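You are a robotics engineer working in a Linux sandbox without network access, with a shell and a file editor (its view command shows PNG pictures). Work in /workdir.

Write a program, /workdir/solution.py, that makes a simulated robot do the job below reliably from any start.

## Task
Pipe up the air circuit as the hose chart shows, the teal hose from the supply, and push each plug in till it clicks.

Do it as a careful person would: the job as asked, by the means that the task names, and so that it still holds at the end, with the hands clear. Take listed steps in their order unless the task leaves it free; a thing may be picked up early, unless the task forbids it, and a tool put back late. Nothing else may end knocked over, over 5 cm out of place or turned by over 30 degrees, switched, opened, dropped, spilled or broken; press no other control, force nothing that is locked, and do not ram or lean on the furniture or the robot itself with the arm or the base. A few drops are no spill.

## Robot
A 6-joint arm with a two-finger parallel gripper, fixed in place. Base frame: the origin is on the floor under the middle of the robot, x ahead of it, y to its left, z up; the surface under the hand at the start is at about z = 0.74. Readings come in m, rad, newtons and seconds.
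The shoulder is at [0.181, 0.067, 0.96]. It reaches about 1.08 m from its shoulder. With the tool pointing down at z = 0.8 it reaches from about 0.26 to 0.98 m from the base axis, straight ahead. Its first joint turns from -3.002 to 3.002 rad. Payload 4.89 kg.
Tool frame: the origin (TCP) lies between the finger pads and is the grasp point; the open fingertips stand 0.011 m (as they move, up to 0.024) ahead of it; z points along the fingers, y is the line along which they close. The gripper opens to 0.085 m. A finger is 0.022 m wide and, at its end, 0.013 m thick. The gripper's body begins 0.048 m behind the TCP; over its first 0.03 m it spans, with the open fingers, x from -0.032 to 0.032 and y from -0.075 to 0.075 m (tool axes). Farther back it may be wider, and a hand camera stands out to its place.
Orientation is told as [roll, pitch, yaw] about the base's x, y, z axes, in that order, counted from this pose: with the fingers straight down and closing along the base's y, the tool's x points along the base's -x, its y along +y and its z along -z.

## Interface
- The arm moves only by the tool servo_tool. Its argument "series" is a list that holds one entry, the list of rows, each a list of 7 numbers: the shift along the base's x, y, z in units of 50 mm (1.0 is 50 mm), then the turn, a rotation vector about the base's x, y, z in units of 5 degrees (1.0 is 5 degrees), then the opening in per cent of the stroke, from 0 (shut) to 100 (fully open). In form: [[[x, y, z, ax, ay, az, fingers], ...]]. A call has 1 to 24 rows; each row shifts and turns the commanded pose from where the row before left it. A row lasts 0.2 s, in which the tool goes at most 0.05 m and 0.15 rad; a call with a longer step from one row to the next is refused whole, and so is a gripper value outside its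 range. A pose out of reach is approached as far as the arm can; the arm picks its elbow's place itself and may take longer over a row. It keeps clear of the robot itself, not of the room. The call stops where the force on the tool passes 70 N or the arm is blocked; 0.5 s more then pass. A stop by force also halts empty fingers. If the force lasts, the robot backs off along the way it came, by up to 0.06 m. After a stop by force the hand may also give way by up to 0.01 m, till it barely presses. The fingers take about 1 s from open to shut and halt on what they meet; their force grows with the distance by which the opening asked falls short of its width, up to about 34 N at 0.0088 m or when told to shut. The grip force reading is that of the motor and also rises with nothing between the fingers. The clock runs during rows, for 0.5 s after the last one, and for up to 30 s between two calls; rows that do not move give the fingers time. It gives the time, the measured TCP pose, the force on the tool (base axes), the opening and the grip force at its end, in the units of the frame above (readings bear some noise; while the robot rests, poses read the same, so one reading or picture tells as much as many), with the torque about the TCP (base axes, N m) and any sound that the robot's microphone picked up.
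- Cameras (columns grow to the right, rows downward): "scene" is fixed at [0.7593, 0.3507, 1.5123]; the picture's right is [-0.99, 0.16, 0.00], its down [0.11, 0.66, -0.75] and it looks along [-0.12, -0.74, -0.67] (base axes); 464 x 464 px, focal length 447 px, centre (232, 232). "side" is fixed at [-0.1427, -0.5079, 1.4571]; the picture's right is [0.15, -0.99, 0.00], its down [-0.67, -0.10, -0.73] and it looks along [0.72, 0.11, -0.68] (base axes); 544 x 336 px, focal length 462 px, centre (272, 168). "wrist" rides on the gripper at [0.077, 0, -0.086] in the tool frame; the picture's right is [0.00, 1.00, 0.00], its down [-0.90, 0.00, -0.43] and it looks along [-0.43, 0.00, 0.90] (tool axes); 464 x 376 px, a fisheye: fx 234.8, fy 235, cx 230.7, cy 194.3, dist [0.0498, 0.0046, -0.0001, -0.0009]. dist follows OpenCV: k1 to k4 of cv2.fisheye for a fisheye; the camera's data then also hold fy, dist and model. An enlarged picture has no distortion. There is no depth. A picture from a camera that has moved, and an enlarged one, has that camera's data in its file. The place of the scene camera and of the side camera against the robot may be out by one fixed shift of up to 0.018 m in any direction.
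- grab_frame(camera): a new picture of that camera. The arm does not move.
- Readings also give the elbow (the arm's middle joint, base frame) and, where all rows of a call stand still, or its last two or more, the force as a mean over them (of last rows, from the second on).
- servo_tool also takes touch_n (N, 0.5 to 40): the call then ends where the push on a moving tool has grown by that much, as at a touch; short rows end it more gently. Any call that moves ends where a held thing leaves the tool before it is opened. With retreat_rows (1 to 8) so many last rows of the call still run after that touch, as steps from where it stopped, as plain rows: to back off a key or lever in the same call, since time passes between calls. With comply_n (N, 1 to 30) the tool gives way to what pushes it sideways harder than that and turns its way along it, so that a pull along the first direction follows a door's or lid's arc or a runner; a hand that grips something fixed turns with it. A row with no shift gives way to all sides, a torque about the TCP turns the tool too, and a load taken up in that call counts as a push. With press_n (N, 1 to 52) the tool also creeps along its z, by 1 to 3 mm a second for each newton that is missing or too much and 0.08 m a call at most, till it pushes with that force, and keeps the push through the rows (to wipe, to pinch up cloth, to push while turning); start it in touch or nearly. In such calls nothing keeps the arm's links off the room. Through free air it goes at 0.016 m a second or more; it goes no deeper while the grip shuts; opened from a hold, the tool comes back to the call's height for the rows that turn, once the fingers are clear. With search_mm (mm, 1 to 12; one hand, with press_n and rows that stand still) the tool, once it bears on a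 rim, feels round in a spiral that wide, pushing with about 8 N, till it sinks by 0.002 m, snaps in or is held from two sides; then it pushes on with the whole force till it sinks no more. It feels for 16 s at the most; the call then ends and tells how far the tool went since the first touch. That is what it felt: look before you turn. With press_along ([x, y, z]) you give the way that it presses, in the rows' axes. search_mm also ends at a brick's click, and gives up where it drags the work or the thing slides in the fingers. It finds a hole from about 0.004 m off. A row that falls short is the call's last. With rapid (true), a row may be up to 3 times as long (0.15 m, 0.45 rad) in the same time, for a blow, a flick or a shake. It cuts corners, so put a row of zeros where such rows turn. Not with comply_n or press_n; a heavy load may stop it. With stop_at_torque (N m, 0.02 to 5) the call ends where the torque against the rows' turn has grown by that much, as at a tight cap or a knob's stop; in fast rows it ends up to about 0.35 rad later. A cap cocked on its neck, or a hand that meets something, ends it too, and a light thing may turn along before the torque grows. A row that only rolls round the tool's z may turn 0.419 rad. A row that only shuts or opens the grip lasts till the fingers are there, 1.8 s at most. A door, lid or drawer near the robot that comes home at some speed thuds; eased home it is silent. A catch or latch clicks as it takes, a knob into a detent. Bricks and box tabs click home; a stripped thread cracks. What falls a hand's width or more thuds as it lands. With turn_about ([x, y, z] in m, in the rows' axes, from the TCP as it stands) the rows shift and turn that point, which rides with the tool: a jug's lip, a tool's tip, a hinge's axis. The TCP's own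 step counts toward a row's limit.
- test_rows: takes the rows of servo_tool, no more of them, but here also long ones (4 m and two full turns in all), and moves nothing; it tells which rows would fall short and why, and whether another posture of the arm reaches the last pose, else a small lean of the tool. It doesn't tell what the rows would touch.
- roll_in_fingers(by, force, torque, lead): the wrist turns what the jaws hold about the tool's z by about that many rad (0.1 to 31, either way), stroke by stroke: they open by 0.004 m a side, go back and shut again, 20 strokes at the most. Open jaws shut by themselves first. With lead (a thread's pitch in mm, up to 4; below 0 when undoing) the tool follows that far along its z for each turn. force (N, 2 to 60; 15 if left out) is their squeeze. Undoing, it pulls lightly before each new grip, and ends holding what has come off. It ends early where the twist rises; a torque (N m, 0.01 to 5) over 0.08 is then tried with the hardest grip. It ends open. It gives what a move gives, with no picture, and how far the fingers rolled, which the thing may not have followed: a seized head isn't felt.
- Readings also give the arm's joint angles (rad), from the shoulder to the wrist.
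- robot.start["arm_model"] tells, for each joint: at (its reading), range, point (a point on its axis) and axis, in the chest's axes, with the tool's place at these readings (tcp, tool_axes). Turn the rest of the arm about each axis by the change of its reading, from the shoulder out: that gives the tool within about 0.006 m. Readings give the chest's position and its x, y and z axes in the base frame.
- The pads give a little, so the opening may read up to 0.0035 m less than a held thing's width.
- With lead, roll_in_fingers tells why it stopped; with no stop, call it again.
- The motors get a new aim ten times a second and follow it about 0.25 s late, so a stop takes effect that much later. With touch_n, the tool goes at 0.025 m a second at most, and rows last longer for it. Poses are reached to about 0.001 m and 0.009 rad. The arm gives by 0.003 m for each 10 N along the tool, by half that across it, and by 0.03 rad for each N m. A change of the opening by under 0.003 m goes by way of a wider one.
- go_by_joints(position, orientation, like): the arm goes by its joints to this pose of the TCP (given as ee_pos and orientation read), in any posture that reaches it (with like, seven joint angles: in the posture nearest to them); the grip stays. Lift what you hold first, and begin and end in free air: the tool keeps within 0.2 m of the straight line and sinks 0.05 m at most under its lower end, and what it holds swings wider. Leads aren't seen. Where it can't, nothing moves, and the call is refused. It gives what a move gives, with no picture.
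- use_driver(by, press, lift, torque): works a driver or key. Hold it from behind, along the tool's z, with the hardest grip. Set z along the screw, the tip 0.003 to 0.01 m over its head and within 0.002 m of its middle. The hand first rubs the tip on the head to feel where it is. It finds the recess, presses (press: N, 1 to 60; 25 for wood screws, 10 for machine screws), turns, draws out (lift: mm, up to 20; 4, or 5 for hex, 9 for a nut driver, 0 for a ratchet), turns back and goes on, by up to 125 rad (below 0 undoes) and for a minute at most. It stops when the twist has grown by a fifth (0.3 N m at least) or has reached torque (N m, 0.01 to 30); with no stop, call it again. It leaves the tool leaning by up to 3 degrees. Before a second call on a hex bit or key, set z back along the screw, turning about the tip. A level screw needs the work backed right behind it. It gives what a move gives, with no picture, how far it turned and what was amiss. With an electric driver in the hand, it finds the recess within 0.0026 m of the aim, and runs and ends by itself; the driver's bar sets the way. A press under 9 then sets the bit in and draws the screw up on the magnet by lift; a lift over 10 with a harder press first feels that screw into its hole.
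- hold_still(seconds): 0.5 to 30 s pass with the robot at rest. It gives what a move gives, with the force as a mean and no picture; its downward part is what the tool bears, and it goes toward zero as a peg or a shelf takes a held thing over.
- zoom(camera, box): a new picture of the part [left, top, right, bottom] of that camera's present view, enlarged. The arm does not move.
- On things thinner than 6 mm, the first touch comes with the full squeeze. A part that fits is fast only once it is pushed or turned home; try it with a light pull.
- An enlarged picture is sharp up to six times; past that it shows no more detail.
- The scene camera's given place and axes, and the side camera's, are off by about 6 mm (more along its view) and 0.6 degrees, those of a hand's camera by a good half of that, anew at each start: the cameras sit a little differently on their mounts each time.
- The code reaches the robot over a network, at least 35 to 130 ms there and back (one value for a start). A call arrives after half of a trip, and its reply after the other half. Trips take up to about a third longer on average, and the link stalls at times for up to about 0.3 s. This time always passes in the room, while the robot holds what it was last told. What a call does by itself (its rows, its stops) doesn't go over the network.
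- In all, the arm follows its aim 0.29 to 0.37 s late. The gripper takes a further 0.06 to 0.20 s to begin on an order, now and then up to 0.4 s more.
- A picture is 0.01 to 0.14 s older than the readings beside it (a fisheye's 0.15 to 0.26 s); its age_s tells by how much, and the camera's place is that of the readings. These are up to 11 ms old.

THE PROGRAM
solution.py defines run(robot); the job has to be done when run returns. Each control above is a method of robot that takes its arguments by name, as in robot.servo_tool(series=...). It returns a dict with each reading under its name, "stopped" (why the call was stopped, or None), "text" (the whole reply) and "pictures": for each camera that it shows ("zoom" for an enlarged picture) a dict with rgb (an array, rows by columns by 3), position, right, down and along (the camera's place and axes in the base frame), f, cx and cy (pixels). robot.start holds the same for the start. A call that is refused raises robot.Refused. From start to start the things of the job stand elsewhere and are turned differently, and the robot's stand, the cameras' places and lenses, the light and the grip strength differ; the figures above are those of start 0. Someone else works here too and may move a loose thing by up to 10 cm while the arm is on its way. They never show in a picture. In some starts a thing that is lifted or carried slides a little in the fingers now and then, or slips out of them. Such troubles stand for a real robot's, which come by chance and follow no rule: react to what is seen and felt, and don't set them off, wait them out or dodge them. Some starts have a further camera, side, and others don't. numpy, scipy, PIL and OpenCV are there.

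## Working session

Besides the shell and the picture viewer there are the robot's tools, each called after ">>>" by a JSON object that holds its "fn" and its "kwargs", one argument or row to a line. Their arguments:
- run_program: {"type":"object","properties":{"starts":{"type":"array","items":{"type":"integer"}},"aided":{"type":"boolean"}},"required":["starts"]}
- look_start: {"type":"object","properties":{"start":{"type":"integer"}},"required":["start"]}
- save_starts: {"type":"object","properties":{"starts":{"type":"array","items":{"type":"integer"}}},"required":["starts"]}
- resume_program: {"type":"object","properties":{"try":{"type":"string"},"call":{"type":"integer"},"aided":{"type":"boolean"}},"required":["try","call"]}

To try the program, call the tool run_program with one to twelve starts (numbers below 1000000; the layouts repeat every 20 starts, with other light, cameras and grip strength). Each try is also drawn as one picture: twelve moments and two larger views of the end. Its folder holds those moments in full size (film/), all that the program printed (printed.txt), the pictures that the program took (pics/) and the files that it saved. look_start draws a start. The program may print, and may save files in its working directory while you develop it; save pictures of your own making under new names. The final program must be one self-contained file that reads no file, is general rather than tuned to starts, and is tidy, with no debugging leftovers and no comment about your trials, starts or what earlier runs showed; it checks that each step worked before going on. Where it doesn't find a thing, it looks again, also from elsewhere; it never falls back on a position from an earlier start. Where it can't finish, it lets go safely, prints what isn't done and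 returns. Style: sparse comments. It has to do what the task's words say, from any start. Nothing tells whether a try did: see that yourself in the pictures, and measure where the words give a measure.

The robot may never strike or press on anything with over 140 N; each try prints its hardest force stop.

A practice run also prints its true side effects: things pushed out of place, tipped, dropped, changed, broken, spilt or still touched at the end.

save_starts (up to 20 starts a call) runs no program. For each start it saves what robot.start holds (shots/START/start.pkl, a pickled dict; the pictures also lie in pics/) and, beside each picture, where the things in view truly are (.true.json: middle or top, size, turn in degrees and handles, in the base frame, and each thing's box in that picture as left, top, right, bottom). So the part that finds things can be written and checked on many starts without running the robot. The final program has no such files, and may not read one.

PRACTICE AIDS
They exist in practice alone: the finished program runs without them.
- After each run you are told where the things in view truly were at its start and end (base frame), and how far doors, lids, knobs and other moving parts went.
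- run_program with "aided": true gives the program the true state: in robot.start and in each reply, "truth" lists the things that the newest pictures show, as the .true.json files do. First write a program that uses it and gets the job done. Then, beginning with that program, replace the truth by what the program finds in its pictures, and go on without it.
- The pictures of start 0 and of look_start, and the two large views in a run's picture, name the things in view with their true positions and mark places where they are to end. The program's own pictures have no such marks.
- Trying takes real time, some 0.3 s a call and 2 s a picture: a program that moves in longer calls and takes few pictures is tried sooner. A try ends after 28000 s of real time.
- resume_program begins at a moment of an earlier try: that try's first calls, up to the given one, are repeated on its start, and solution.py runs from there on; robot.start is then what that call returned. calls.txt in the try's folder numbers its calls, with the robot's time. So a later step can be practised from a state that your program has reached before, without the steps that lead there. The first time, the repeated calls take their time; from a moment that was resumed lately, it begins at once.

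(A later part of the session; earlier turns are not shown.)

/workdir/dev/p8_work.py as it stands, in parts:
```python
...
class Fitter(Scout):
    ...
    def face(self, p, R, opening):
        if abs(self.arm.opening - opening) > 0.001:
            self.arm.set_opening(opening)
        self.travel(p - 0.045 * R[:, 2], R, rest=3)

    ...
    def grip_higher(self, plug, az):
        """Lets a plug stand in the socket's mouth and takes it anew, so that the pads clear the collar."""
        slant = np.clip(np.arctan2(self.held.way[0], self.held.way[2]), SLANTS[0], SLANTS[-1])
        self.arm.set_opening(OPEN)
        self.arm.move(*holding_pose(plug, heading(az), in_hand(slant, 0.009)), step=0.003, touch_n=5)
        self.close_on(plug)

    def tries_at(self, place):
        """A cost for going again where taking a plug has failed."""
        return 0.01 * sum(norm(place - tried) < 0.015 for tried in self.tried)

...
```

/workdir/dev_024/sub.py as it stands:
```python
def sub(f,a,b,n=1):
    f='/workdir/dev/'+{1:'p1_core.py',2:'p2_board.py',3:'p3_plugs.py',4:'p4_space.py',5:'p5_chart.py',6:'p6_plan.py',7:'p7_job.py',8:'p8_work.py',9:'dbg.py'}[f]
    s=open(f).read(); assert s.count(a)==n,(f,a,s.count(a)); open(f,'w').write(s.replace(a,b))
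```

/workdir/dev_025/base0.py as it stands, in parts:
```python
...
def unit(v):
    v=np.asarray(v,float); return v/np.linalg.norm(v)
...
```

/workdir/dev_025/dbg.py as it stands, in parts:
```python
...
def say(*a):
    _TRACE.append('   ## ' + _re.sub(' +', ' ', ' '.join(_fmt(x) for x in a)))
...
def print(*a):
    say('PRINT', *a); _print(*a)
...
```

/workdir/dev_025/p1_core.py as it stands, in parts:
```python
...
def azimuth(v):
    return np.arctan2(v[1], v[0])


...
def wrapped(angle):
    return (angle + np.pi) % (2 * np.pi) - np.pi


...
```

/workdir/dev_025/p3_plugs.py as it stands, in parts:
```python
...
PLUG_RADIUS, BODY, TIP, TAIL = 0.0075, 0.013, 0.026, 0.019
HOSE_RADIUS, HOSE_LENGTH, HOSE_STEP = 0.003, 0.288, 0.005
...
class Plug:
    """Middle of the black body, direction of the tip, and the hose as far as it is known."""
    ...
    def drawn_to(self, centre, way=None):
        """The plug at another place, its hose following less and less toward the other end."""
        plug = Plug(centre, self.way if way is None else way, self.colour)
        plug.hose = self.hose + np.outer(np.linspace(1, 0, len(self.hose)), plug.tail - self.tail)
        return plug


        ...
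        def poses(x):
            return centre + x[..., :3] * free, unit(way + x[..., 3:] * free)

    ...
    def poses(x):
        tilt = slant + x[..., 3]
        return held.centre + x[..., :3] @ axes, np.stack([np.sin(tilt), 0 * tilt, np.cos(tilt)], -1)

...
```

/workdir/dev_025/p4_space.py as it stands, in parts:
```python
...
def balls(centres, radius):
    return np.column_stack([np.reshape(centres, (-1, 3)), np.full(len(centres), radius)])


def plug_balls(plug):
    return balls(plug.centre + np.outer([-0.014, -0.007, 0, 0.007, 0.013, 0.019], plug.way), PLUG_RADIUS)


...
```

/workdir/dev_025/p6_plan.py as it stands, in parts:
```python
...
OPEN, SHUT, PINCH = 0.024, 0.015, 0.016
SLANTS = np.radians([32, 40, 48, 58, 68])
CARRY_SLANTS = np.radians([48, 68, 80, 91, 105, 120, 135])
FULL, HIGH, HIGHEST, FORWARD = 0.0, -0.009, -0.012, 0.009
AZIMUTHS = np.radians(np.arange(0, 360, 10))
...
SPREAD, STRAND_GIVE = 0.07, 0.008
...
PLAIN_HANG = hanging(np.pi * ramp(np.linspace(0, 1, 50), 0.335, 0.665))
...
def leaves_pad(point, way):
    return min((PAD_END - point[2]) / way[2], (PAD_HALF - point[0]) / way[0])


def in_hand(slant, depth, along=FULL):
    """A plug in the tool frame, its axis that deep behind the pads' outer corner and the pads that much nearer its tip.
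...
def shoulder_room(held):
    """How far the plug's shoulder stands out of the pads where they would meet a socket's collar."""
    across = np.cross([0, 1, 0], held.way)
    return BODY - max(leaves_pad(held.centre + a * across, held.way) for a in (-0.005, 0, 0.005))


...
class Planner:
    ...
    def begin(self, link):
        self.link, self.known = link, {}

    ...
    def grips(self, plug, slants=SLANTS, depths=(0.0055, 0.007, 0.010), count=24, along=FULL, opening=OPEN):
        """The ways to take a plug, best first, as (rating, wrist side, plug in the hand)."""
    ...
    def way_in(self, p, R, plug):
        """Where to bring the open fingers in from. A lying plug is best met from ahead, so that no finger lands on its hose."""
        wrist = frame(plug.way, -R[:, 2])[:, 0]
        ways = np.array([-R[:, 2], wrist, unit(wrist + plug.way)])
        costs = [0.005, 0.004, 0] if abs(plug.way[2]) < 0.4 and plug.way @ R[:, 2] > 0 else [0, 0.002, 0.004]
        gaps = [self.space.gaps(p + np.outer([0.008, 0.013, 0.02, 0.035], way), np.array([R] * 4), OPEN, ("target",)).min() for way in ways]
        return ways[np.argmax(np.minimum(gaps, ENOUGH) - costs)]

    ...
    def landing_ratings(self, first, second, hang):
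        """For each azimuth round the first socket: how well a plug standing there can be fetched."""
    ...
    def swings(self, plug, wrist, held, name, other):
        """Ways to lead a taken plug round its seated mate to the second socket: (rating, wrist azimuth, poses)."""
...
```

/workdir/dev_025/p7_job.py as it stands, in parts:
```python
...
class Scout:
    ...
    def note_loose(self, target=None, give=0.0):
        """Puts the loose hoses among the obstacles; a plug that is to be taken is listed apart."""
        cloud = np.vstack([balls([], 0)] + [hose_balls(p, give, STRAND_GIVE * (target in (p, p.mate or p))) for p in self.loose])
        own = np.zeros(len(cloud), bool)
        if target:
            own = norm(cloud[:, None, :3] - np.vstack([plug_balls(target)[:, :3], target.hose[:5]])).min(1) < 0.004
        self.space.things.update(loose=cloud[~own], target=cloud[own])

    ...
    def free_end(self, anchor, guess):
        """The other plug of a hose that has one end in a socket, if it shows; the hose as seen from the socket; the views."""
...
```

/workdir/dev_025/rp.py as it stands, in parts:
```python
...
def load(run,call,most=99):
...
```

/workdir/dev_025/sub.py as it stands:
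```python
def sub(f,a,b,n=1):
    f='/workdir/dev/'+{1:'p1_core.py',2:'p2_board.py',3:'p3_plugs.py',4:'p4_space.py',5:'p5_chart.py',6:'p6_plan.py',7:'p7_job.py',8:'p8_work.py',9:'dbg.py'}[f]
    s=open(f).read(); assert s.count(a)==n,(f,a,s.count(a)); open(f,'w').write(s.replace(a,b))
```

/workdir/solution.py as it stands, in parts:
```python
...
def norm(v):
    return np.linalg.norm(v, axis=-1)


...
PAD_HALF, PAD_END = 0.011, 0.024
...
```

```bash
cd /workdir && cat > dev/t41.py <<'EOF'
from rp import *
job=load('026_start44',18,0); link=job.links[0]; job.plan.begin(link); job.note_loose()
print(PLAIN_HANG.centre,PLAIN_HANG.way)
rel=wrapped(azimuth(job.board.front)-AZIMUTHS); order=np.argsort(rel)
for c,w in (([0.0478,0,-0.0486],[-0.14,0.44,-0.89]),([0.0478,0,-0.0486],[-0.14,-0.44,-0.89]),([0.0478,0,-0.0486],[-0.14,0,-0.89]),([0.0478,0,-0.0486],[-0.25,0,-0.97]),([0.0505,0,-0.05],[-0.15,0,-0.97]),([0.045,0,-0.05],[-0.35,0,-0.97])):
    hang=PLAIN_HANG.drawn_to(np.array(c),unit(w)); print(c,w)
    for a,b in (link[:2],link[1::-1]):
        L=job.plan.landing_ratings(a,b,hang)
        print('  ',a,' '.join('%d:%.0f'%(np.degrees(rel[k]),1000*L[k]) for k in order))
EOF
python3 dev/t41.py
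```

```text
[ 0.0505  0.     -0.0502] [-0.298   0.     -0.9546]
[0.0478, 0, -0.0486] [-0.14, 0.44, -0.89]
   PUSH -175:-6 -165:-6 -155:-7 -145:-8 -135:-11 -125:-11 -115:-3 -105:-10 -95:-11 -85:-11 -75:-10 -65:-9 -55:-7 -45:-11 -35:-11 -25:-11 -15:-11 -5:-11 4:-9 14:-11 24:-8 34:-11 44:-11 54:-11 64:-11 74:-2 84:-3 94:-3 104:-2 114:-11 124:-11 134:-11 144:-11 154:-11 164:-11 174:-7
   OUT -175:-7 -165:-6 -155:-7 -145:-8 -135:-11 -125:-11 -115:-11 -105:-11 -95:-11 -85:-11 -75:-11 -65:-11 -55:-11 -45:-11 -35:-9 -25:-9 -15:-11 -5:-11 4:-11 14:-8 24:-5 34:-9 44:-11 54:-11 64:-7 74:-9 84:-12 94:-10 104:-9 114:-8 124:-12 134:-5 144:-11 154:-11 164:-11 174:-8
[0.0478, 0, -0.0486] [-0.14, -0.44, -0.89]
   PUSH -175:-8 -165:-11 -155:-11 -145:-11 -135:-11 -125:-7 -115:-9 -105:-10 -95:-11 -85:-11 -75:-10 -65:-3 -55:-11 -45:-11 -35:-11 -25:-6 -15:-9 -5:-9 4:-11 14:-11 24:-11 34:-11 44:-11 54:-11 64:-11 74:-2 84:-3 94:-3 104:-2 114:-11 124:-11 134:-11 144:-7 154:-6 164:-6 174:-7
   OUT -175:-8 -165:-11 -155:-11 -145:-11 -135:-11 -125:-11 -115:-11 -105:-11 -95:-11 -85:-11 -75:-11 -65:-11 -55:-11 -45:-11 -35:-11 -25:-7 -15:-11 -5:-11 4:-11 14:-11 24:-11 34:-11 44:-5 54:-12 64:-8 74:-9 84:-10 94:-12 104:-9 114:-7 124:-11 134:-11 144:-8 154:-7 164:-6 174:-7
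[0.0478, 0, -0.0486] [-0.14, 0, -0.89]
   PUSH -175:-8 -165:-9 -155:2 -145:4 -135:1 -125:-1 -115:-4 -105:-10 -95:-10 -85:-10 -75:-10 -65:-4 -55:3 -45:3 -35:4 -25:3 -15:0 -5:-6 4:-6 14:-1 24:-0 34:3 44:5 54:4 64:2 74:-2 84:-3 94:-3 104:-2 114:-3 124:3 134:5 144:-6 154:-11 164:-10 174:-8
   OUT -175:-8 -165:-9 -155:-3 -145:0 -135:2 -125:2 -115:2 -105:-11 -95:-11 -85:-11 -75:-6 -65:2 -55:4 -45:2 -35:0 -25:-1 -15:-3 -5:-2 4:-4 14:4 24:5 34:6 44:2 54:-3 64:-9 74:-9 84:-11 94:-11 104:-9 114:-9 124:-3 134:-11 144:-2 154:-5 164:-9 174:-8
[0.0478, 0, -0.0486] [-0.25, 0, -0.97]
   PUSH -175:-9 -165:2 -155:4 -145:4 -135:3 -125:-0 -115:-4 -105:-10 -95:-11 -85:-11 -75:-10 -65:-4 -55:1 -45:3 -35:4 -25:3 -15:-1 -5:-8 4:-8 14:-2 24:-5 34:2 44:6 54:1 64:1 74:-1 84:-3 94:-3 104:-1 114:-7 124:2 134:4 144:-10 154:-10 164:-10 174:-9
   OUT -175:-8 -165:-10 -155:-5 -145:2 -135:3 -125:3 -115:-7 -105:-10 -95:-10 -85:-10 -75:-10 -65:2 -55:2 -45:3 -35:1 -25:-2 -15:-2 -5:-3 4:-1 14:2 24:5 34:6 44:2 54:-4 64:-9 74:-9 84:-11 94:-11 104:-9 114:-9 124:-4 134:-10 144:-1 154:-8 164:-10 174:-8
[0.0505, 0, -0.05] [-0.15, 0, -0.97]
   PUSH -175:-5 -165:-6 -155:-9 -145:5 -135:3 -125:-1 -115:-2 -105:-8 -95:-10 -85:-10 -75:-9 -65:-3 -55:5 -45:4 -35:5 -25:3 -15:-4 -5:-10 4:-10 14:-3 24:-2 34:3 44:7 54:5 64:1 74:-4 84:-5 94:-6 104:-4 114:-3 124:5 134:7 144:-8 154:-10 164:-7 174:-6
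   OUT -175:-5 -165:-7 -155:-10 -145:3 -135:3 -125:3 -115:0 -105:-10 -95:-1 -85:-1 -75:-10 -65:3 -55:5 -45:3 -35:2 -25:-2 -15:-4 -5:-10 4:-2 14:5 24:6 34:8 44:3 54:-0 64:-8 74:-10 84:-10 94:-10 104:-10 114:-8 124:-10 134:-3 144:-0 154:-10 164:-7 174:-5
[0.045, 0, -0.05] [-0.35, 0, -0.97]
   PUSH -175:-11 -165:-8 -155:3 -145:3 -135:2 -125:-1 -115:-7 -105:-11 -95:-10 -85:-10 -75:-11 -65:-7 -55:-2 -45:1 -35:3 -25:3 -15:-2 -5:-8 4:-4 14:-6 24:-4 34:2 44:4 54:-0 64:-0 74:-11 84:-11 94:-11 104:-11 114:-7 124:-3 134:-2 144:-11 154:-11 164:-11 174:-11
   OUT -175:-11 -165:-11 -155:-11 -145:1 -135:0 -125:0 -115:-7 -105:-11 -95:-11 -85:-11 -75:-11 -65:-2 -55:-4 -45:0 -35:-3 -25:-4 -15:-6 -5:1 4:-1 14:1 24:3 34:2 44:-2 54:-7 64:-10 74:-9 84:-9 94:-9 104:-9 114:-10 124:-7 134:-2 144:-1 154:-8 164:-11 174:-11
```

```bash
cd /workdir && cd dev && python3 - <<'EOF'
from sub import sub
sub(6, '''            if rating > 0:
                with space''', '''            if rating > -0.01:
                with space''')
sub(7, '''        return wrapped(az - wrist), hang.drawn_to(back @ (mate.centre - plug.centre), back @ mate.way)
''', '''        return wrapped(az - wrist), hang.drawn_to(back @ (mate.centre - plug.centre), unit(back @ mate.way * [1, 0, 1]))
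''')
EOF
cd .. && ./build.sh && grep -h "STEP at call" runs/026_start44/trace.txt | tr '\n' ' '; grep -h "STEP at call" runs/024_start39/trace.txt | tr '\n' ' '
cat > dev/t42.py <<'EOF'
from rp import *
import copyreg
out=[]
for run,calls in (('026_start44',[43,64,85,104,123,143,165,186,207,229,250]),):
    for c in calls:
        job=load(run,c,6); link=job.links[0]; job.plan.begin(link)
        try:
            plug,line,views=job.free_end(job.seated['PUSH'],job.landed)
        except (Done,Trouble) as e:
            print(c,repr(e)); continue
        if plug: out.append((run,c,plug.centre,plug.way,plug.colour,plug.hose))
pickle.dump(out,open('tmp/gap_plugs.pkl','wb'))
EOF
python3 dev/t42.py | grep -v "##" | tail
```

```text
2091 solution.py
   ## STEP at call 18 []    ## STEP at call 43 ['PUSH']    ## STEP at call 64 ['PUSH']    ## STEP at call 85 ['PUSH']    ## STEP at call 104 ['PUSH']    ## STEP at call 123 ['PUSH']    ## STEP at call 143 ['PUSH']    ## STEP at call 165 ['PUSH']    ## STEP at call 186 ['PUSH']    ## STEP at call 207 ['PUSH']    ## STEP at call 229 ['PUSH']    ## STEP at call 250 ['PUSH']    ## STEP at call 271 ['PUSH']    ## STEP at call 292 ['PUSH']    ## STEP at call 312 ['PUSH']    ## STEP at call 334 ['PUSH']    ## STEP at call 18 []    ## STEP at call 43 ['OUT']    ## STEP at call 53 ['OUT']    ## STEP at call 71 ['OUT']    ## STEP at call 88 ['OUT']    ## STEP at call 107 ['OUT']    ## STEP at call 116 ['OUT']    ## STEP at call 141 ['OUT', 'A']    ## STEP at call 170 ['OUT', 'A', 'IN']    ## STEP at call 195 ['OUT', 'A', 'IN', 'PULL']    ## STEP at call 222 ['OUT', 'A', 'IN', 'PULL', 'B']    ## STEP at call 244 ['OUT', 'A', 'IN', 'PULL', 'B', 'AIR']    ## STEP at call 270 ['OUT', 'A', 'IN', 'PULL', 'B', 'AIR', 'P']    ## STEP at call 289 ['OUT',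 'A', 'IN', 'PULL', 'B', 'AIR', 'P']    ## STEP at call 308 ['OUT', 'A', 'IN', 'PULL', 'B', 'AIR', 'P']    ## STEP at call 331 ['OUT', 'A', 'IN', 'PULL', 'B', 'AIR', 'P']    ## STEP at call 350 ['OUT', 'A', 'IN', 'PULL', 'B', 'AIR', 'P']    ## STEP at call 371 ['OUT', 'A', 'IN', 'PULL', 'B', 'AIR', 'P']    ## STEP at call 390 ['OUT', 'A', 'IN', 'PULL', 'B', 'AIR', 'P']    ## STEP at call 414 ['OUT', 'A', 'IN', 'PULL', 'B', 'AIR', 'P']    ## STEP at call 436 ['OUT', 'A', 'IN', 'PULL', 'B', 'AIR', 'P']    ## STEP at call 460 ['OUT', 'A', 'IN', 'PULL', 'B', 'AIR', 'P']    ## STEP at call 485 ['OUT', 'A', 'IN', 'PULL', 'B', 'AIR', 'P'] 
```

```bash
cd /workdir && cat > dev/t43.py <<'EOF'
from rp import *
job=load('026_start44',43,0); link=job.links[0]; job.plan.begin(link); plan=job.plan; things=job.space.things
data=pickle.load(open('tmp/gap_plugs.pkl','rb'))
ih=g['in_hand']
def rolled(held,roll):
    pivot=held.centre-0.008*held.way
    way=unit(held.way+[0,np.tan(roll),0])
    return Plug(pivot+0.008*way,way)
for run,c,centre,way,colour,hose in data:
    plug=Plug(centre,way,colour,hose=hose); print(c,fmt(plug))
    things["target"] = np.vstack([plug_balls(plug), balls(plug.hose[:3], HOSE_RADIUS)])
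    for give in (0,):
        things["own hose"] = balls(plug.hose[3:], HOSE_RADIUS - give)
        for along in (FULL,HIGH,HIGHEST):
            row=[]
            for roll in (-0.4,-0.25,0,0.25,0.4):
                g['in_hand']=lambda s,d,a: rolled(ih(s,d,a),roll)
                t=time.time(); gr=plan.grips(plug,along=along); dt=time.time()-t
                n=0;best=-1
                for r,w,h in gr[:6]:
                    h2=Plug(h.centre*[1,0,1],unit(h.way*[1,0,1]))
                    sw=plan.swings(plug,w,h2,'OUT','PUSH'); n+=bool(sw)
                    if sw: best=max(best,r)
                row.append('%3d/%d %5.1f'%(len(gr),n,1000*best if n else -99))
            print('   give',give,'along',along,' | '.join(row),'%.2fs'%dt)
EOF
python3 dev/t43.py
```

```text
43 <y [ 32.8 -93.3 -15.9] [-0.23 -0.03 -0.97] s0.00>
   give 0 along 0.0   0/0 -99.0 |   0/0 -99.0 |   0/0 -99.0 |   0/0 -99.0 |   0/0 -99.0 0.57s
   give 0 along -0.009   0/0 -99.0 |   0/0 -99.0 |   0/0 -99.0 |   0/0 -99.0 |   0/0 -99.0 0.57s
   give 0 along -0.012   0/0 -99.0 |   0/0 -99.0 |   0/0 -99.0 |   0/0 -99.0 |   0/0 -99.0 0.54s
64 <y [ 24.8 -85.4 -16.9] [-0.29  0.03 -0.96] s0.00>
   give 0 along 0.0   0/0 -99.0 |   0/0 -99.0 |   0/0 -99.0 |   0/0 -99.0 |   0/0 -99.0 0.52s
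   give 0 along -0.009   0/0 -99.0 |   0/0 -99.0 |   0/0 -99.0 |   0/0 -99.0 |   0/0 -99.0 0.43s
   give 0 along -0.012   2/2  -5.3 |   0/0 -99.0 |   0/0 -99.0 |   0/0 -99.0 |   0/0 -99.0 0.31s
85 <y [  24.3 -103.7  -16.7] [-0.31 -0.09 -0.95] s0.00>
   give 0 along 0.0   0/0 -99.0 |   0/0 -99.0 |   0/0 -99.0 |   0/0 -99.0 |   0/0 -99.0 0.38s
   give 0 along -0.009   0/0 -99.0 |   0/0 -99.0 |   0/0 -99.0 |   0/0 -99.0 |   0/0 -99.0 0.32s
   give 0 along -0.012   0/0 -99.0 |   0/0 -99.0 |   0/0 -99.0 |   0/0 -99.0 |   0/0 -99.0 0.36s
104 <y [ 25.6 -84.7 -16.9] [-0.35  0.02 -0.94] s0.00>
   give 0 along 0.0   0/0 -99.0 |   0/0 -99.0 |   0/0 -99.0 |   0/0 -99.0 |   0/0 -99.0 0.38s
   give 0 along -0.009   1/1  -5.9 |   0/0 -99.0 |   0/0 -99.0 |   0/0 -99.0 |   0/0 -99.0 0.56s
   give 0 along -0.012   1/1  -8.0 |   0/0 -99.0 |   0/0 -99.0 |   0/0 -99.0 |   0/0 -99.0 0.51s
123 <y [ 23.9 -98.7 -17.6] [-0.36  0.01 -0.93] s0.00>
   give 0 along 0.0   0/0 -99.0 |   0/0 -99.0 |   0/0 -99.0 |   0/0 -99.0 |   0/0 -99.0 0.38s
   give 0 along -0.009   0/0 -99.0 |   0/0 -99.0 |   0/0 -99.0 |   0/0 -99.0 |   0/0 -99.0 0.54s
   give 0 along -0.012   0/0 -99.0 |   0/0 -99.0 |   0/0 -99.0 |   0/0 -99.0 |   0/0 -99.0 0.47s
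143 <y [  33.1 -129.2  -26.2] [-0.24 -0.27 -0.93] s0.00>
   give 0 along 0.0   0/0 -99.0 |   0/0 -99.0 |   0/0 -99.0 |   0/0 -99.0 |   0/0 -99.0 0.48s
   give 0 along -0.009   0/0 -99.0 |   0/0 -99.0 |   0/0 -99.0 |   0/0 -99.0 |   0/0 -99.0 0.53s
   give 0 along -0.012   0/0 -99.0 |   0/0 -99.0 |   0/0 -99.0 |   0/0 -99.0 |   0/0 -99.0 0.41s
165 <y [ 25.4 -96.4 -17.6] [-0.35 -0.01 -0.94] s0.00>
   give 0 along 0.0   0/0 -99.0 |   0/0 -99.0 |   0/0 -99.0 |   0/0 -99.0 |   0/0 -99.0 0.30s
   give 0 along -0.009   0/0 -99.0 |   0/0 -99.0 |   0/0 -99.0 |   0/0 -99.0 |   0/0 -99.0 0.53s
   give 0 along -0.012   0/0 -99.0 |   0/0 -99.0 |   0/0 -99.0 |   0/0 -99.0 |   0/0 -99.0 0.55s
186 <y [  24.7 -127.5  -20. ] [-0.38 -0.26 -0.89] s0.00>
   give 0 along 0.0   0/0 -99.0 |   0/0 -99.0 |   0/0 -99.0 |   0/0 -99.0 |   0/0 -99.0 0.61s
   give 0 along -0.009   0/0 -99.0 |   0/0 -99.0 |   0/0 -99.0 |   0/0 -99.0 |   0/0 -99.0 0.43s
   give 0 along -0.012   0/0 -99.0 |   0/0 -99.0 |   0/0 -99.0 |   0/0 -99.0 |   0/0 -99.0 0.46s
207 <y [ 25.  -98.2 -17.4] [-0.37 -0.08 -0.92] s0.00>
   give 0 along 0.0   0/0 -99.0 |   0/0 -99.0 |   0/0 -99.0 |   0/0 -99.0 |   0/0 -99.0 0.36s
   give 0 along -0.009   0/0 -99.0 |   0/0 -99.0 |   0/0 -99.0 |   0/0 -99.0 |   0/0 -99.0 0.32s
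   give 0 along -0.012   0/0 -99.0 |   0/0 -99.0 |   0/0 -99.0 |   0/0 -99.0 |   0/0 -99.0 0.30s
229 <y [ 24.9 -92.4 -16.7] [-0.36 -0.03 -0.93] s0.00>
   give 0 along 0.0   0/0 -99.0 |   0/0 -99.0 |   0/0 -99.0 |   0/0 -99.0 |   0/0 -99.0 0.32s
   give 0 along -0.009   0/0 -99.0 |   0/0 -99.0 |   0/0 -99.0 |   0/0 -99.0 |   0/0 -99.0 0.56s
   give 0 along -0.012   0/0 -99.0 |   0/0 -99.0 |   0/0 -99.0 |   0/0 -99.0 |   0/0 -99.0 0.30s
250 <y [ 24.4 -92.5 -16.7] [-0.38 -0.04 -0.92] s0.00>
   give 0 along 0.0   0/0 -99.0 |   0/0 -99.0 |   0/0 -99.0 |   0/0 -99.0 |   0/0 -99.0 0.35s
   give 0 along -0.009   0/0 -99.0 |   0/0 -99.0 |   0/0 -99.0 |   0/0 -99.0 |   0/0 -99.0 0.44s
   give 0 along -0.012   0/0 -99.0 |   0/0 -99.0 |   0/0 -99.0 |   0/0 -99.0 |   0/0 -99.0 0.55s
```

```bash
cd /workdir && cat > dev/t43.py <<'EOF'
from rp import *
job=load('026_start44',43,0); link=job.links[0]; job.plan.begin(link); plan=job.plan; things=job.space.things
data=pickle.load(open('tmp/gap_plugs.pkl','rb'))
for run,c,centre,way,colour,hose in data:
    plug=Plug(centre,way,colour,hose=hose); print(c,fmt(plug))
    things["target"] = np.vstack([plug_balls(plug), balls(plug.hose[:3], HOSE_RADIUS)])
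    things["own hose"] = balls(plug.hose[3:], HOSE_RADIUS)
    for along in (-0.03,-0.036):
        row=[]
        for s in (32,40,48,58,68):
            gr=plan.grips(plug,np.radians([s]),(0.008,0.01),along=along,opening=PINCH)
            n=0;best=-1
            for r,w,h in gr[:6]:
                sw=plan.swings(plug,w,h,'OUT','PUSH'); n+=bool(sw)
                if sw: best=max(best,r-0.5*along)
            row.append('%3d/%d %5.1f'%(len(gr),n,1000*best if n else -99))
        print('   along',along,' | '.join(row))
EOF
python3 dev/t43.py
```

```text
43 <y [ 32.8 -93.3 -15.9] [-0.23 -0.03 -0.97] s0.00>
   along -0.03  10/6   2.2 |   9/6   3.1 |   4/4   2.2 |   6/6   1.1 |   2/2  -0.0
   along -0.036  14/6   4.2 |  18/6   5.0 |  10/6   4.2 |   8/6   3.1 |   5/5   2.1
64 <y [ 24.8 -85.4 -16.9] [-0.29  0.03 -0.96] s0.00>
   along -0.03  11/6   4.2 |  11/6   5.0 |   6/6   4.2 |   7/6   3.1 |   8/6   2.1
   along -0.036  10/6   4.2 |  12/6   5.0 |   8/6   4.2 |   9/6   3.1 |   8/6   2.1
85 <y [  24.3 -103.7  -16.7] [-0.31 -0.09 -0.95] s0.00>
   along -0.03   9/6   2.2 |   4/4   3.0 |   2/2   1.6 |   3/3   0.2 |   0/0 -99.0
   along -0.036  19/6   2.2 |  15/6   3.8 |   5/5   4.2 |   6/4   3.1 |   0/0 -99.0
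104 <y [ 25.6 -84.7 -16.9] [-0.35  0.02 -0.94] s0.00>
   along -0.03  12/6   2.2 |   6/6   3.0 |   6/6   2.2 |   6/6   1.1 |   8/6   0.1
   along -0.036  14/6   4.2 |   9/6   5.0 |   9/6   4.2 |   9/6   3.1 |   8/6   2.1
123 <y [ 23.9 -98.7 -17.6] [-0.36  0.01 -0.93] s0.00>
   along -0.03   8/6   2.2 |   0/0 -99.0 |   0/0 -99.0 |   0/0 -99.0 |   0/0 -99.0
   along -0.036  15/6   2.2 |   5/5   3.5 |   4/4   3.0 |   4/4   2.5 |   4/4   1.6
143 <y [  33.1 -129.2  -26.2] [-0.24 -0.27 -0.93] s0.00>
   along -0.03   0/0 -99.0 |   2/2   1.5 |   0/0 -99.0 |   0/0 -99.0 |   0/0 -99.0
   along -0.036   0/0 -99.0 |   2/1   0.5 |   1/1   0.4 |   0/0 -99.0 |   0/0 -99.0
165 <y [ 25.4 -96.4 -17.6] [-0.35 -0.01 -0.94] s0.00>
   along -0.03   4/4   1.2 |   2/2   2.4 |   2/2   2.2 |   4/2   0.5 |   1/1  -2.7
   along -0.036   6/6   1.9 |   5/5   3.0 |   4/4   2.2 |   6/4   1.1 |   4/4   0.1
186 <y [  24.7 -127.5  -20. ] [-0.38 -0.26 -0.89] s0.00>
   along -0.03   2/1   0.7 |   1/1   1.4 |   0/0 -99.0 |   0/0 -99.0 |   0/0 -99.0
   along -0.036   5/3   4.0 |   0/0 -99.0 |   0/0 -99.0 |   0/0 -99.0 |   0/0 -99.0
207 <y [ 25.  -98.2 -17.4] [-0.37 -0.08 -0.92] s0.00>
   along -0.03   0/0 -99.0 |   0/0 -99.0 |   2/0 -99.0 |   2/0 -99.0 |   0/0 -99.0
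   along -0.036   3/3   2.9 |   2/2   3.7 |   4/2   1.3 |   5/3   1.9 |   2/2   0.5
229 <y [ 24.9 -92.4 -16.7] [-0.36 -0.03 -0.93] s0.00>
   along -0.03   2/2   1.2 |   4/4   4.0 |   2/2   4.2 |   4/2   3.1 |   2/2   0.8
   along -0.036   4/4   4.2 |   5/5   4.8 |   4/4   4.2 |   8/6   3.1 |   5/4   2.1
250 <y [ 24.4 -92.5 -16.7] [-0.38 -0.04 -0.92] s0.00>
   along -0.03   2/2   1.2 |   4/4   4.0 |   4/4   4.2 |   4/2   3.1 |   2/2  -0.0
   along -0.036   4/4   4.2 |   5/5   4.8 |   4/4   4.2 |   8/5   3.1 |   5/4   1.8
```

```bash
cd /workdir && cd dev && python3 - <<'EOF'
from sub import sub
sub(6, "FULL, HIGH, HIGHEST, FORWARD = 0.0, -0.009, -0.012, 0.009", "FULL, HIGH, HIGHEST, NECK, FORWARD = 0.0, -0.009, -0.012, -0.03, 0.009")
sub(6, '''    return Plug(through + (leaves_pad(through, way) - 0.0055 - along) * way, way)
''', '''    if along == NECK:
        return Plug(through + (max(leaves_pad(through + a * wrist, way) for a in (-0.007, 0, 0.007)) + TAIL + 0.001) * way, way)
    return Plug(through + (leaves_pad(through, way) - 0.0055 - along) * way, way)
''')
sub(6, '''def holding_pose(plug, wrist, held):
''', '''def by_neck(held):
    """Whether the pads hold the hose right behind the plug instead of its body."""
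    return shoulder_room(held) > 2 * BODY


def holding_pose(plug, wrist, held):
''')
sub(6, '''    def way_in(self, p, R, plug):''', '''    def way_in(self, p, R, plug, opening):''')
sub(6, '''np.array([R] * 4), OPEN, ("target",)).min() for way in ways]''', '''np.array([R] * 4), opening, ("target",)).min() for way in ways]''')
sub(8, '''        self.face(p, R, OPEN)
''', '''        self.face(p, R, PINCH if by_neck(held) else OPEN)
''')
sub(8, "self.plan.way_in(p, R, better))", "self.plan.way_in(p, R, better, arm.opening))")
sub(8, '''        if not 0.013 < self.arm.width < 0.0175:''', '''        if not (0.002 if by_neck(self.held) else 0.013) < self.arm.width < 0.0175:''')
sub(8, '''            elif shoulder_room(self.held) < 0.0005:
                self.grip_higher(''', '''            elif shoulder_room(self.held) < 0.0005 or by_neck(self.held):
                self.grip_anew(''')
sub(8, '''    def grip_higher(self, plug, az):
        """Lets a plug stand in the socket's mouth and takes it anew, so that the pads clear the collar."""''', '''    def grip_anew(self, plug, az):
        """Lets a plug stand in the socket's mouth and takes it by its body, so that the pads clear the collar."""''')
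sub(8, '''        for give, alongs in ((0, (FULL, HIGH)), (STRAND_GIVE, (FULL, HIGH)), (0, (HIGHEST,))):
            things["own hose"] = balls(plug.hose[3:], HOSE_RADIUS - give)
            grips = [(r - self.tries_at(plug.centre + 0.03 * wrist), wrist, held) for along in alongs for r, wrist, held in plan.grips(plug, along=along)]
''', '''        for give, alongs in ONWARD_HOLDS:
            things["own hose"] = balls(plug.hose[3:], HOSE_RADIUS - give)
            grips = [grip for along in alongs for grip in plan.grips(plug, along=along, opening=PINCH if along == NECK else OPEN)]
            grips = [(r - self.tries_at(plug.centre + 0.03 * wrist), wrist, held) for r, wrist, held in grips]
''')
sub(8, '''class Fitter(Scout):''', '''ONWARD_HOLDS = [(0, (FULL, HIGH)), (STRAND_GIVE, (FULL, HIGH)), (0, (HIGHEST,)), (0, (NECK,)), (STRAND_GIVE, (NECK,))]


class Fitter(Scout):''')
sub(3, '''    centre, way = poses(x)
    return Plug(centre * [1, 0, 1]''', '''    centre, way = poses(x)
    say("sideways", 1000 * centre[1])
    return Plug(centre * [1, 0, 1]''')
EOF
cd .. && ./build.sh && python3 - <<'EOF'
import sys; sys.path.insert(0,'dev')
from rp import *
for s in SLANTS:
    for d in (0.0055,0.007,0.01):
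        h=in_hand(s,d,NECK); print(round(np.degrees(s)),d,fmt(h),round(1000*shoulder_room(h),1),round(-1000*leaves_pad(h.centre,h.way)-19,1),by_neck(h),by_neck(in_hand(s,d,HIGHEST)), by_neck(in_hand(s+1,d,FULL)))
for s in CARRY_SLANTS: print([round(1000*shoulder_room(in_hand(s,0.007,a)),1) for a in (FULL,FORWARD)])
EOF
```

```text
2103 solution.py
32 0.0055 <held [ 8.4 44.7] t32.0 s0.00> 34.2 5.4 True False False
32 0.007 <held [10.2 44.7] t32.0 s0.00> 34.2 5.4 True False False
32 0.01 <held [13.7 44.7] t32.0 s0.00> 34.2 5.4 True False False
40 0.0055 <held [12.8 43.8] t40.0 s0.00> 34.7 6.9 True False False
40 0.007 <held [14.8 43.8] t40.0 s0.00> 34.7 6.9 True False False
40 0.01 <held [18.5 43.6] t40.0 s0.00> 34.4 6.6 True False True
48 0.0055 <held [17.9 42.6] t48.0 s0.00> 35.2 8.8 True False False
48 0.007 <held [20.1 42.6] t48.0 s0.00> 35.2 8.8 True False False
48 0.01 <held [21.2 39.5] t48.0 s0.00> 31.2 4.2 True False False
58 0.0055 <held [24.3 39.5] t58.0 s0.00> 34.3 10.3 True False False
58 0.007 <held [24.3 37.8] t58.0 s0.00> 31.8 7.0 True False False
58 0.01 <held [24.8 34.6] t58.0 s0.00> 32.4 1.0 True False False
68 0.0055 <held [26.9 33.4] t68.0 s0.00> 32.2 6.1 True False False
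68 0.007 <held [26.9 31.8] t68.0 s0.00> 32.2 1.7 True False False
68 0.01 <held [29.5 29.6] t68.0 s0.00> 33.0 1.0 True False False
[np.float64(1.9), np.float64(-7.1)]
[np.float64(5.9), np.float64(-3.1)]
[np.float64(2.9), np.float64(-6.1)]
[np.float64(116.6), np.float64(107.6)]
[np.float64(9.5), np.float64(0.5)]
[np.float64(10.4), np.float64(1.4)]
[np.float64(11.5), np.float64(2.5)]
```

```bash
cd /workdir && cd dev && python3 - <<'EOF'
from sub import sub
sub(6, "for a in (-0.007, 0, 0.007)) + TAIL", "for a in np.linspace(-0.007, 0.007, 9)) + TAIL")
sub(6, "    return shoulder_room(held) > 2 * BODY\n", "    return norm(held.centre) > PAD_END + BODY\n")
EOF
cd .. && ./build.sh && cat >> solution.py <<'EOF'
ONWARD_HOLDS.insert(0, (0, (NECK,)))
EOF
python3 - <<'EOF'
import sys; sys.path.insert(0,'dev')
from rp import *
for s in SLANTS:
    print([ (round(1000*norm(in_hand(s,d,a).centre),1)) for a in (NECK,HIGHEST) for d in (0.0055,0.007,0.01)])
for s in CARRY_SLANTS: print([round(1000*norm(in_hand(s,0.007,a).centre),1) for a in (FULL,FORWARD)])
EOF
```

```text
2103 solution.py
[np.float64(45.5), np.float64(45.8), np.float64(46.7), np.float64(29.5), np.float64(29.5), np.float64(29.8)]
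[np.float64(45.7), np.float64(46.2), np.float64(47.4), np.float64(29.0), np.float64(29.1), np.float64(29.6)]
[np.float64(46.2), np.float64(47.1), np.float64(46.3), np.float64(28.4), np.float64(28.7), np.float64(29.7)]
[np.float64(46.4), np.float64(45.9), np.float64(45.0), np.float64(27.9), np.float64(28.5), np.float64(30.5)]
[np.float64(44.1), np.float64(43.5), np.float64(42.5), np.float64(28.2), np.float64(29.8), np.float64(29.9)]
[np.float64(20.8), np.float64(18.2)]
[np.float64(22.1), np.float64(19.4)]
[np.float64(19.0), np.float64(19.1)]
[np.float64(17.2), np.float64(19.6)]
[np.float64(20.1), np.float64(24.6)]
[np.float64(21.1), np.float64(26.1)]
[np.float64(21.8), np.float64(28.0)]
```

>>> {"fn": "run_program", "kwargs": {
  "starts": [46,51,52]
}}

```text
start 46: the program ran to its end; ended at 1875 s after 617 calls; force stops 0; side effects: none; picture: runs/027_start46/film.png
truly, at the start (base frame, m): teal hose middle [0.653, -0.169, 0.744]; hose plug middle [0.588, -0.143, 0.747], turned -121.0 degrees; hose plug middle [0.557, -0.195, 0.747], turned -120.0 degrees; yellow hose middle [0.879, -0.288, 0.744]; hose plug middle [0.88, -0.193, 0.747], turned -162.0 degrees; hose plug middle [0.823, -0.211, 0.747], turned -162.0 degrees; yellow hose middle [0.432, -0.435, 0.775]; hose plug middle [0.363, -0.382, 0.747], turned -100.0 degrees; hose plug middle [0.352, -0.441, 0.747], turned -101.0 degrees; yellow hose middle [0.382, -0.613, 0.744]; hose plug middle [0.343, -0.525, 0.747], turned -138.0 degrees; hose plug middle [0.299, -0.565, 0.747], turned -138.0 degrees
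truly, at the end (base frame, m): teal hose middle [0.643, -0.181, 0.861]; hose plug middle [0.652, -0.178, 0.771], turned -75.0 degrees; hose plug middle [0.672, -0.254, 0.822], turned -109.0 degrees; yellow hose middle [0.56, -0.442, 0.907]; hose plug middle [0.559, -0.495, 0.822], turned 76.0 degrees; hose plug middle [0.545, -0.382, 0.822], turned -59.0 degrees; yellow hose middle [0.643, -0.327, 0.899]; hose plug middle [0.732, -0.322, 0.822], turned -129.0 degrees; hose plug middle [0.577, -0.35, 0.822], turned -92.0 degrees; yellow hose middle [0.657, -0.399, 0.912]; hose plug middle [0.682, -0.371, 0.822], turned -144.0 degrees; hose plug middle [0.63, -0.424, 0.822], turned -171.0 degrees
Setback: the fingers do not hold a plug
Setback: the plug sits askew in the fingers
Setback: the plug sits askew in the fingers
Setback: the plug sits askew in the fingers
Setback: the plug sits askew in the fingers
Setback: the plug sits askew in the fingers
Setback: the plug sits askew in the fingers
Setback: the plug sits askew in the fingers
Setback: the plug sits askew in the fingers
Setback: the plug sits askew in the fingers
Setback: the plug sits askew in the fingers
Setback: the plug sits askew in the fingers
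Setback: the plug sits askew in the fingers
Not done: the teal hose from P to AIR.
real 2593 s, cpu 409 s, pics 126, seated 7

start 51: the program ran to its end; ended at 857 s after 301 calls; force stops 0; side effects: none; picture: runs/027_start51/film.png
truly, at the start (base frame, m): teal hose middle [0.773, -0.001, 0.744]; hose plug middle [0.717, 0.076, 0.747], turned -125.0 degrees; hose plug middle [0.682, 0.027, 0.747], turned -125.0 degrees; yellow hose middle [0.928, -0.042, 0.744]; hose plug middle [0.922, 0.053, 0.747], turned -158.0 degrees; hose plug middle [0.866, 0.03, 0.747], turned -158.0 degrees; yellow hose middle [0.421, -0.339, 0.748]; hose plug middle [0.413, -0.247, 0.747], turned -116.0 degrees; hose plug middle [0.386, -0.301, 0.747], turned -116.0 degrees; yellow hose middle [0.428, -0.57, 0.744]; hose plug middle [0.346, -0.52, 0.747], turned -103.0 degrees; hose plug middle [0.332, -0.579, 0.747], turned -103.0 degrees
truly, at the end (base frame, m): teal hose middle [0.677, -0.185, 0.911]; hose plug middle [0.707, -0.148, 0.822], turned 151.0 degrees; hose plug middle [0.644, -0.212, 0.822], turned -155.0 degrees; yellow hose middle [0.695, -0.237, 0.904]; hose plug middle [0.767, -0.215, 0.822], turned -171.0 degrees; hose plug middle [0.612, -0.244, 0.822], turned -53.0 degrees; yellow hose middle [0.605, -0.32, 0.872]; hose plug middle [0.594, -0.389, 0.822], turned -172.0 degrees; hose plug middle [0.579, -0.275, 0.822], turned -16.0 degrees; yellow hose middle [0.693, -0.294, 0.912]; hose plug middle [0.718, -0.265, 0.822], turned -152.0 degrees; hose plug middle [0.665, -0.318, 0.822], turned -178.0 degrees
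Setback: the plug sits askew in the fingers
All hoses are plugged in as the chart shows.
real 1136 s, cpu 232 s, pics 65, seated 8

start 52: the program ran to its end; ended at 819 s after 264 calls; force stops 0; side effects: none; picture: runs/027_start52/film.png
truly, at the start (base frame, m): teal hose middle [0.59, -0.144, 0.745]; hose plug middle [0.575, -0.062, 0.747], turned -167.0 degrees; hose plug middle [0.516, -0.075, 0.747], turned -167.0 degrees; yellow hose middle [0.714, -0.041, 0.744]; hose plug middle [0.648, 0.029, 0.747], turned -118.0 degrees; hose plug middle [0.62, -0.024, 0.747], turned -118.0 degrees; yellow hose middle [0.248, -0.398, 0.749]; hose plug middle [0.225, -0.307, 0.747], turned -109.0 degrees; hose plug middle [0.205, -0.364, 0.747], turned -109.0 degrees; yellow hose middle [0.248, -0.643, 0.744]; hose plug middle [0.237, -0.548, 0.747], turned -155.0 degrees; hose plug middle [0.183, -0.573, 0.747], turned -155.0 degrees; hose chart middle [0.58, -0.558, 0.873], turned -147.0 degrees
truly, at the end (base frame, m): teal hose middle [0.478, -0.21, 0.903]; hose plug middle [0.467, -0.247, 0.822], turned -35.0 degrees; hose plug middle [0.53, -0.184, 0.822], turned -109.0 degrees; yellow hose middle [0.518, -0.274, 0.904]; hose plug middle [0.59, -0.251, 0.822], turned -164.0 degrees; hose plug middle [0.435, -0.279, 0.822], turned -61.0 degrees; yellow hose middle [0.368, -0.37, 0.871]; hose plug middle [0.418, -0.424, 0.822], turned -159.0 degrees; hose plug middle [0.403, -0.312, 0.822], turned -81.0 degrees; yellow hose middle [0.514, -0.327, 0.911]; hose plug middle [0.488, -0.353, 0.822], turned 16.0 degrees; hose plug middle [0.541, -0.301, 0.822], turned -70.0 degrees
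All hoses are plugged in as the chart shows.
real 1077 s, cpu 232 s, pics 55, seated 8
```

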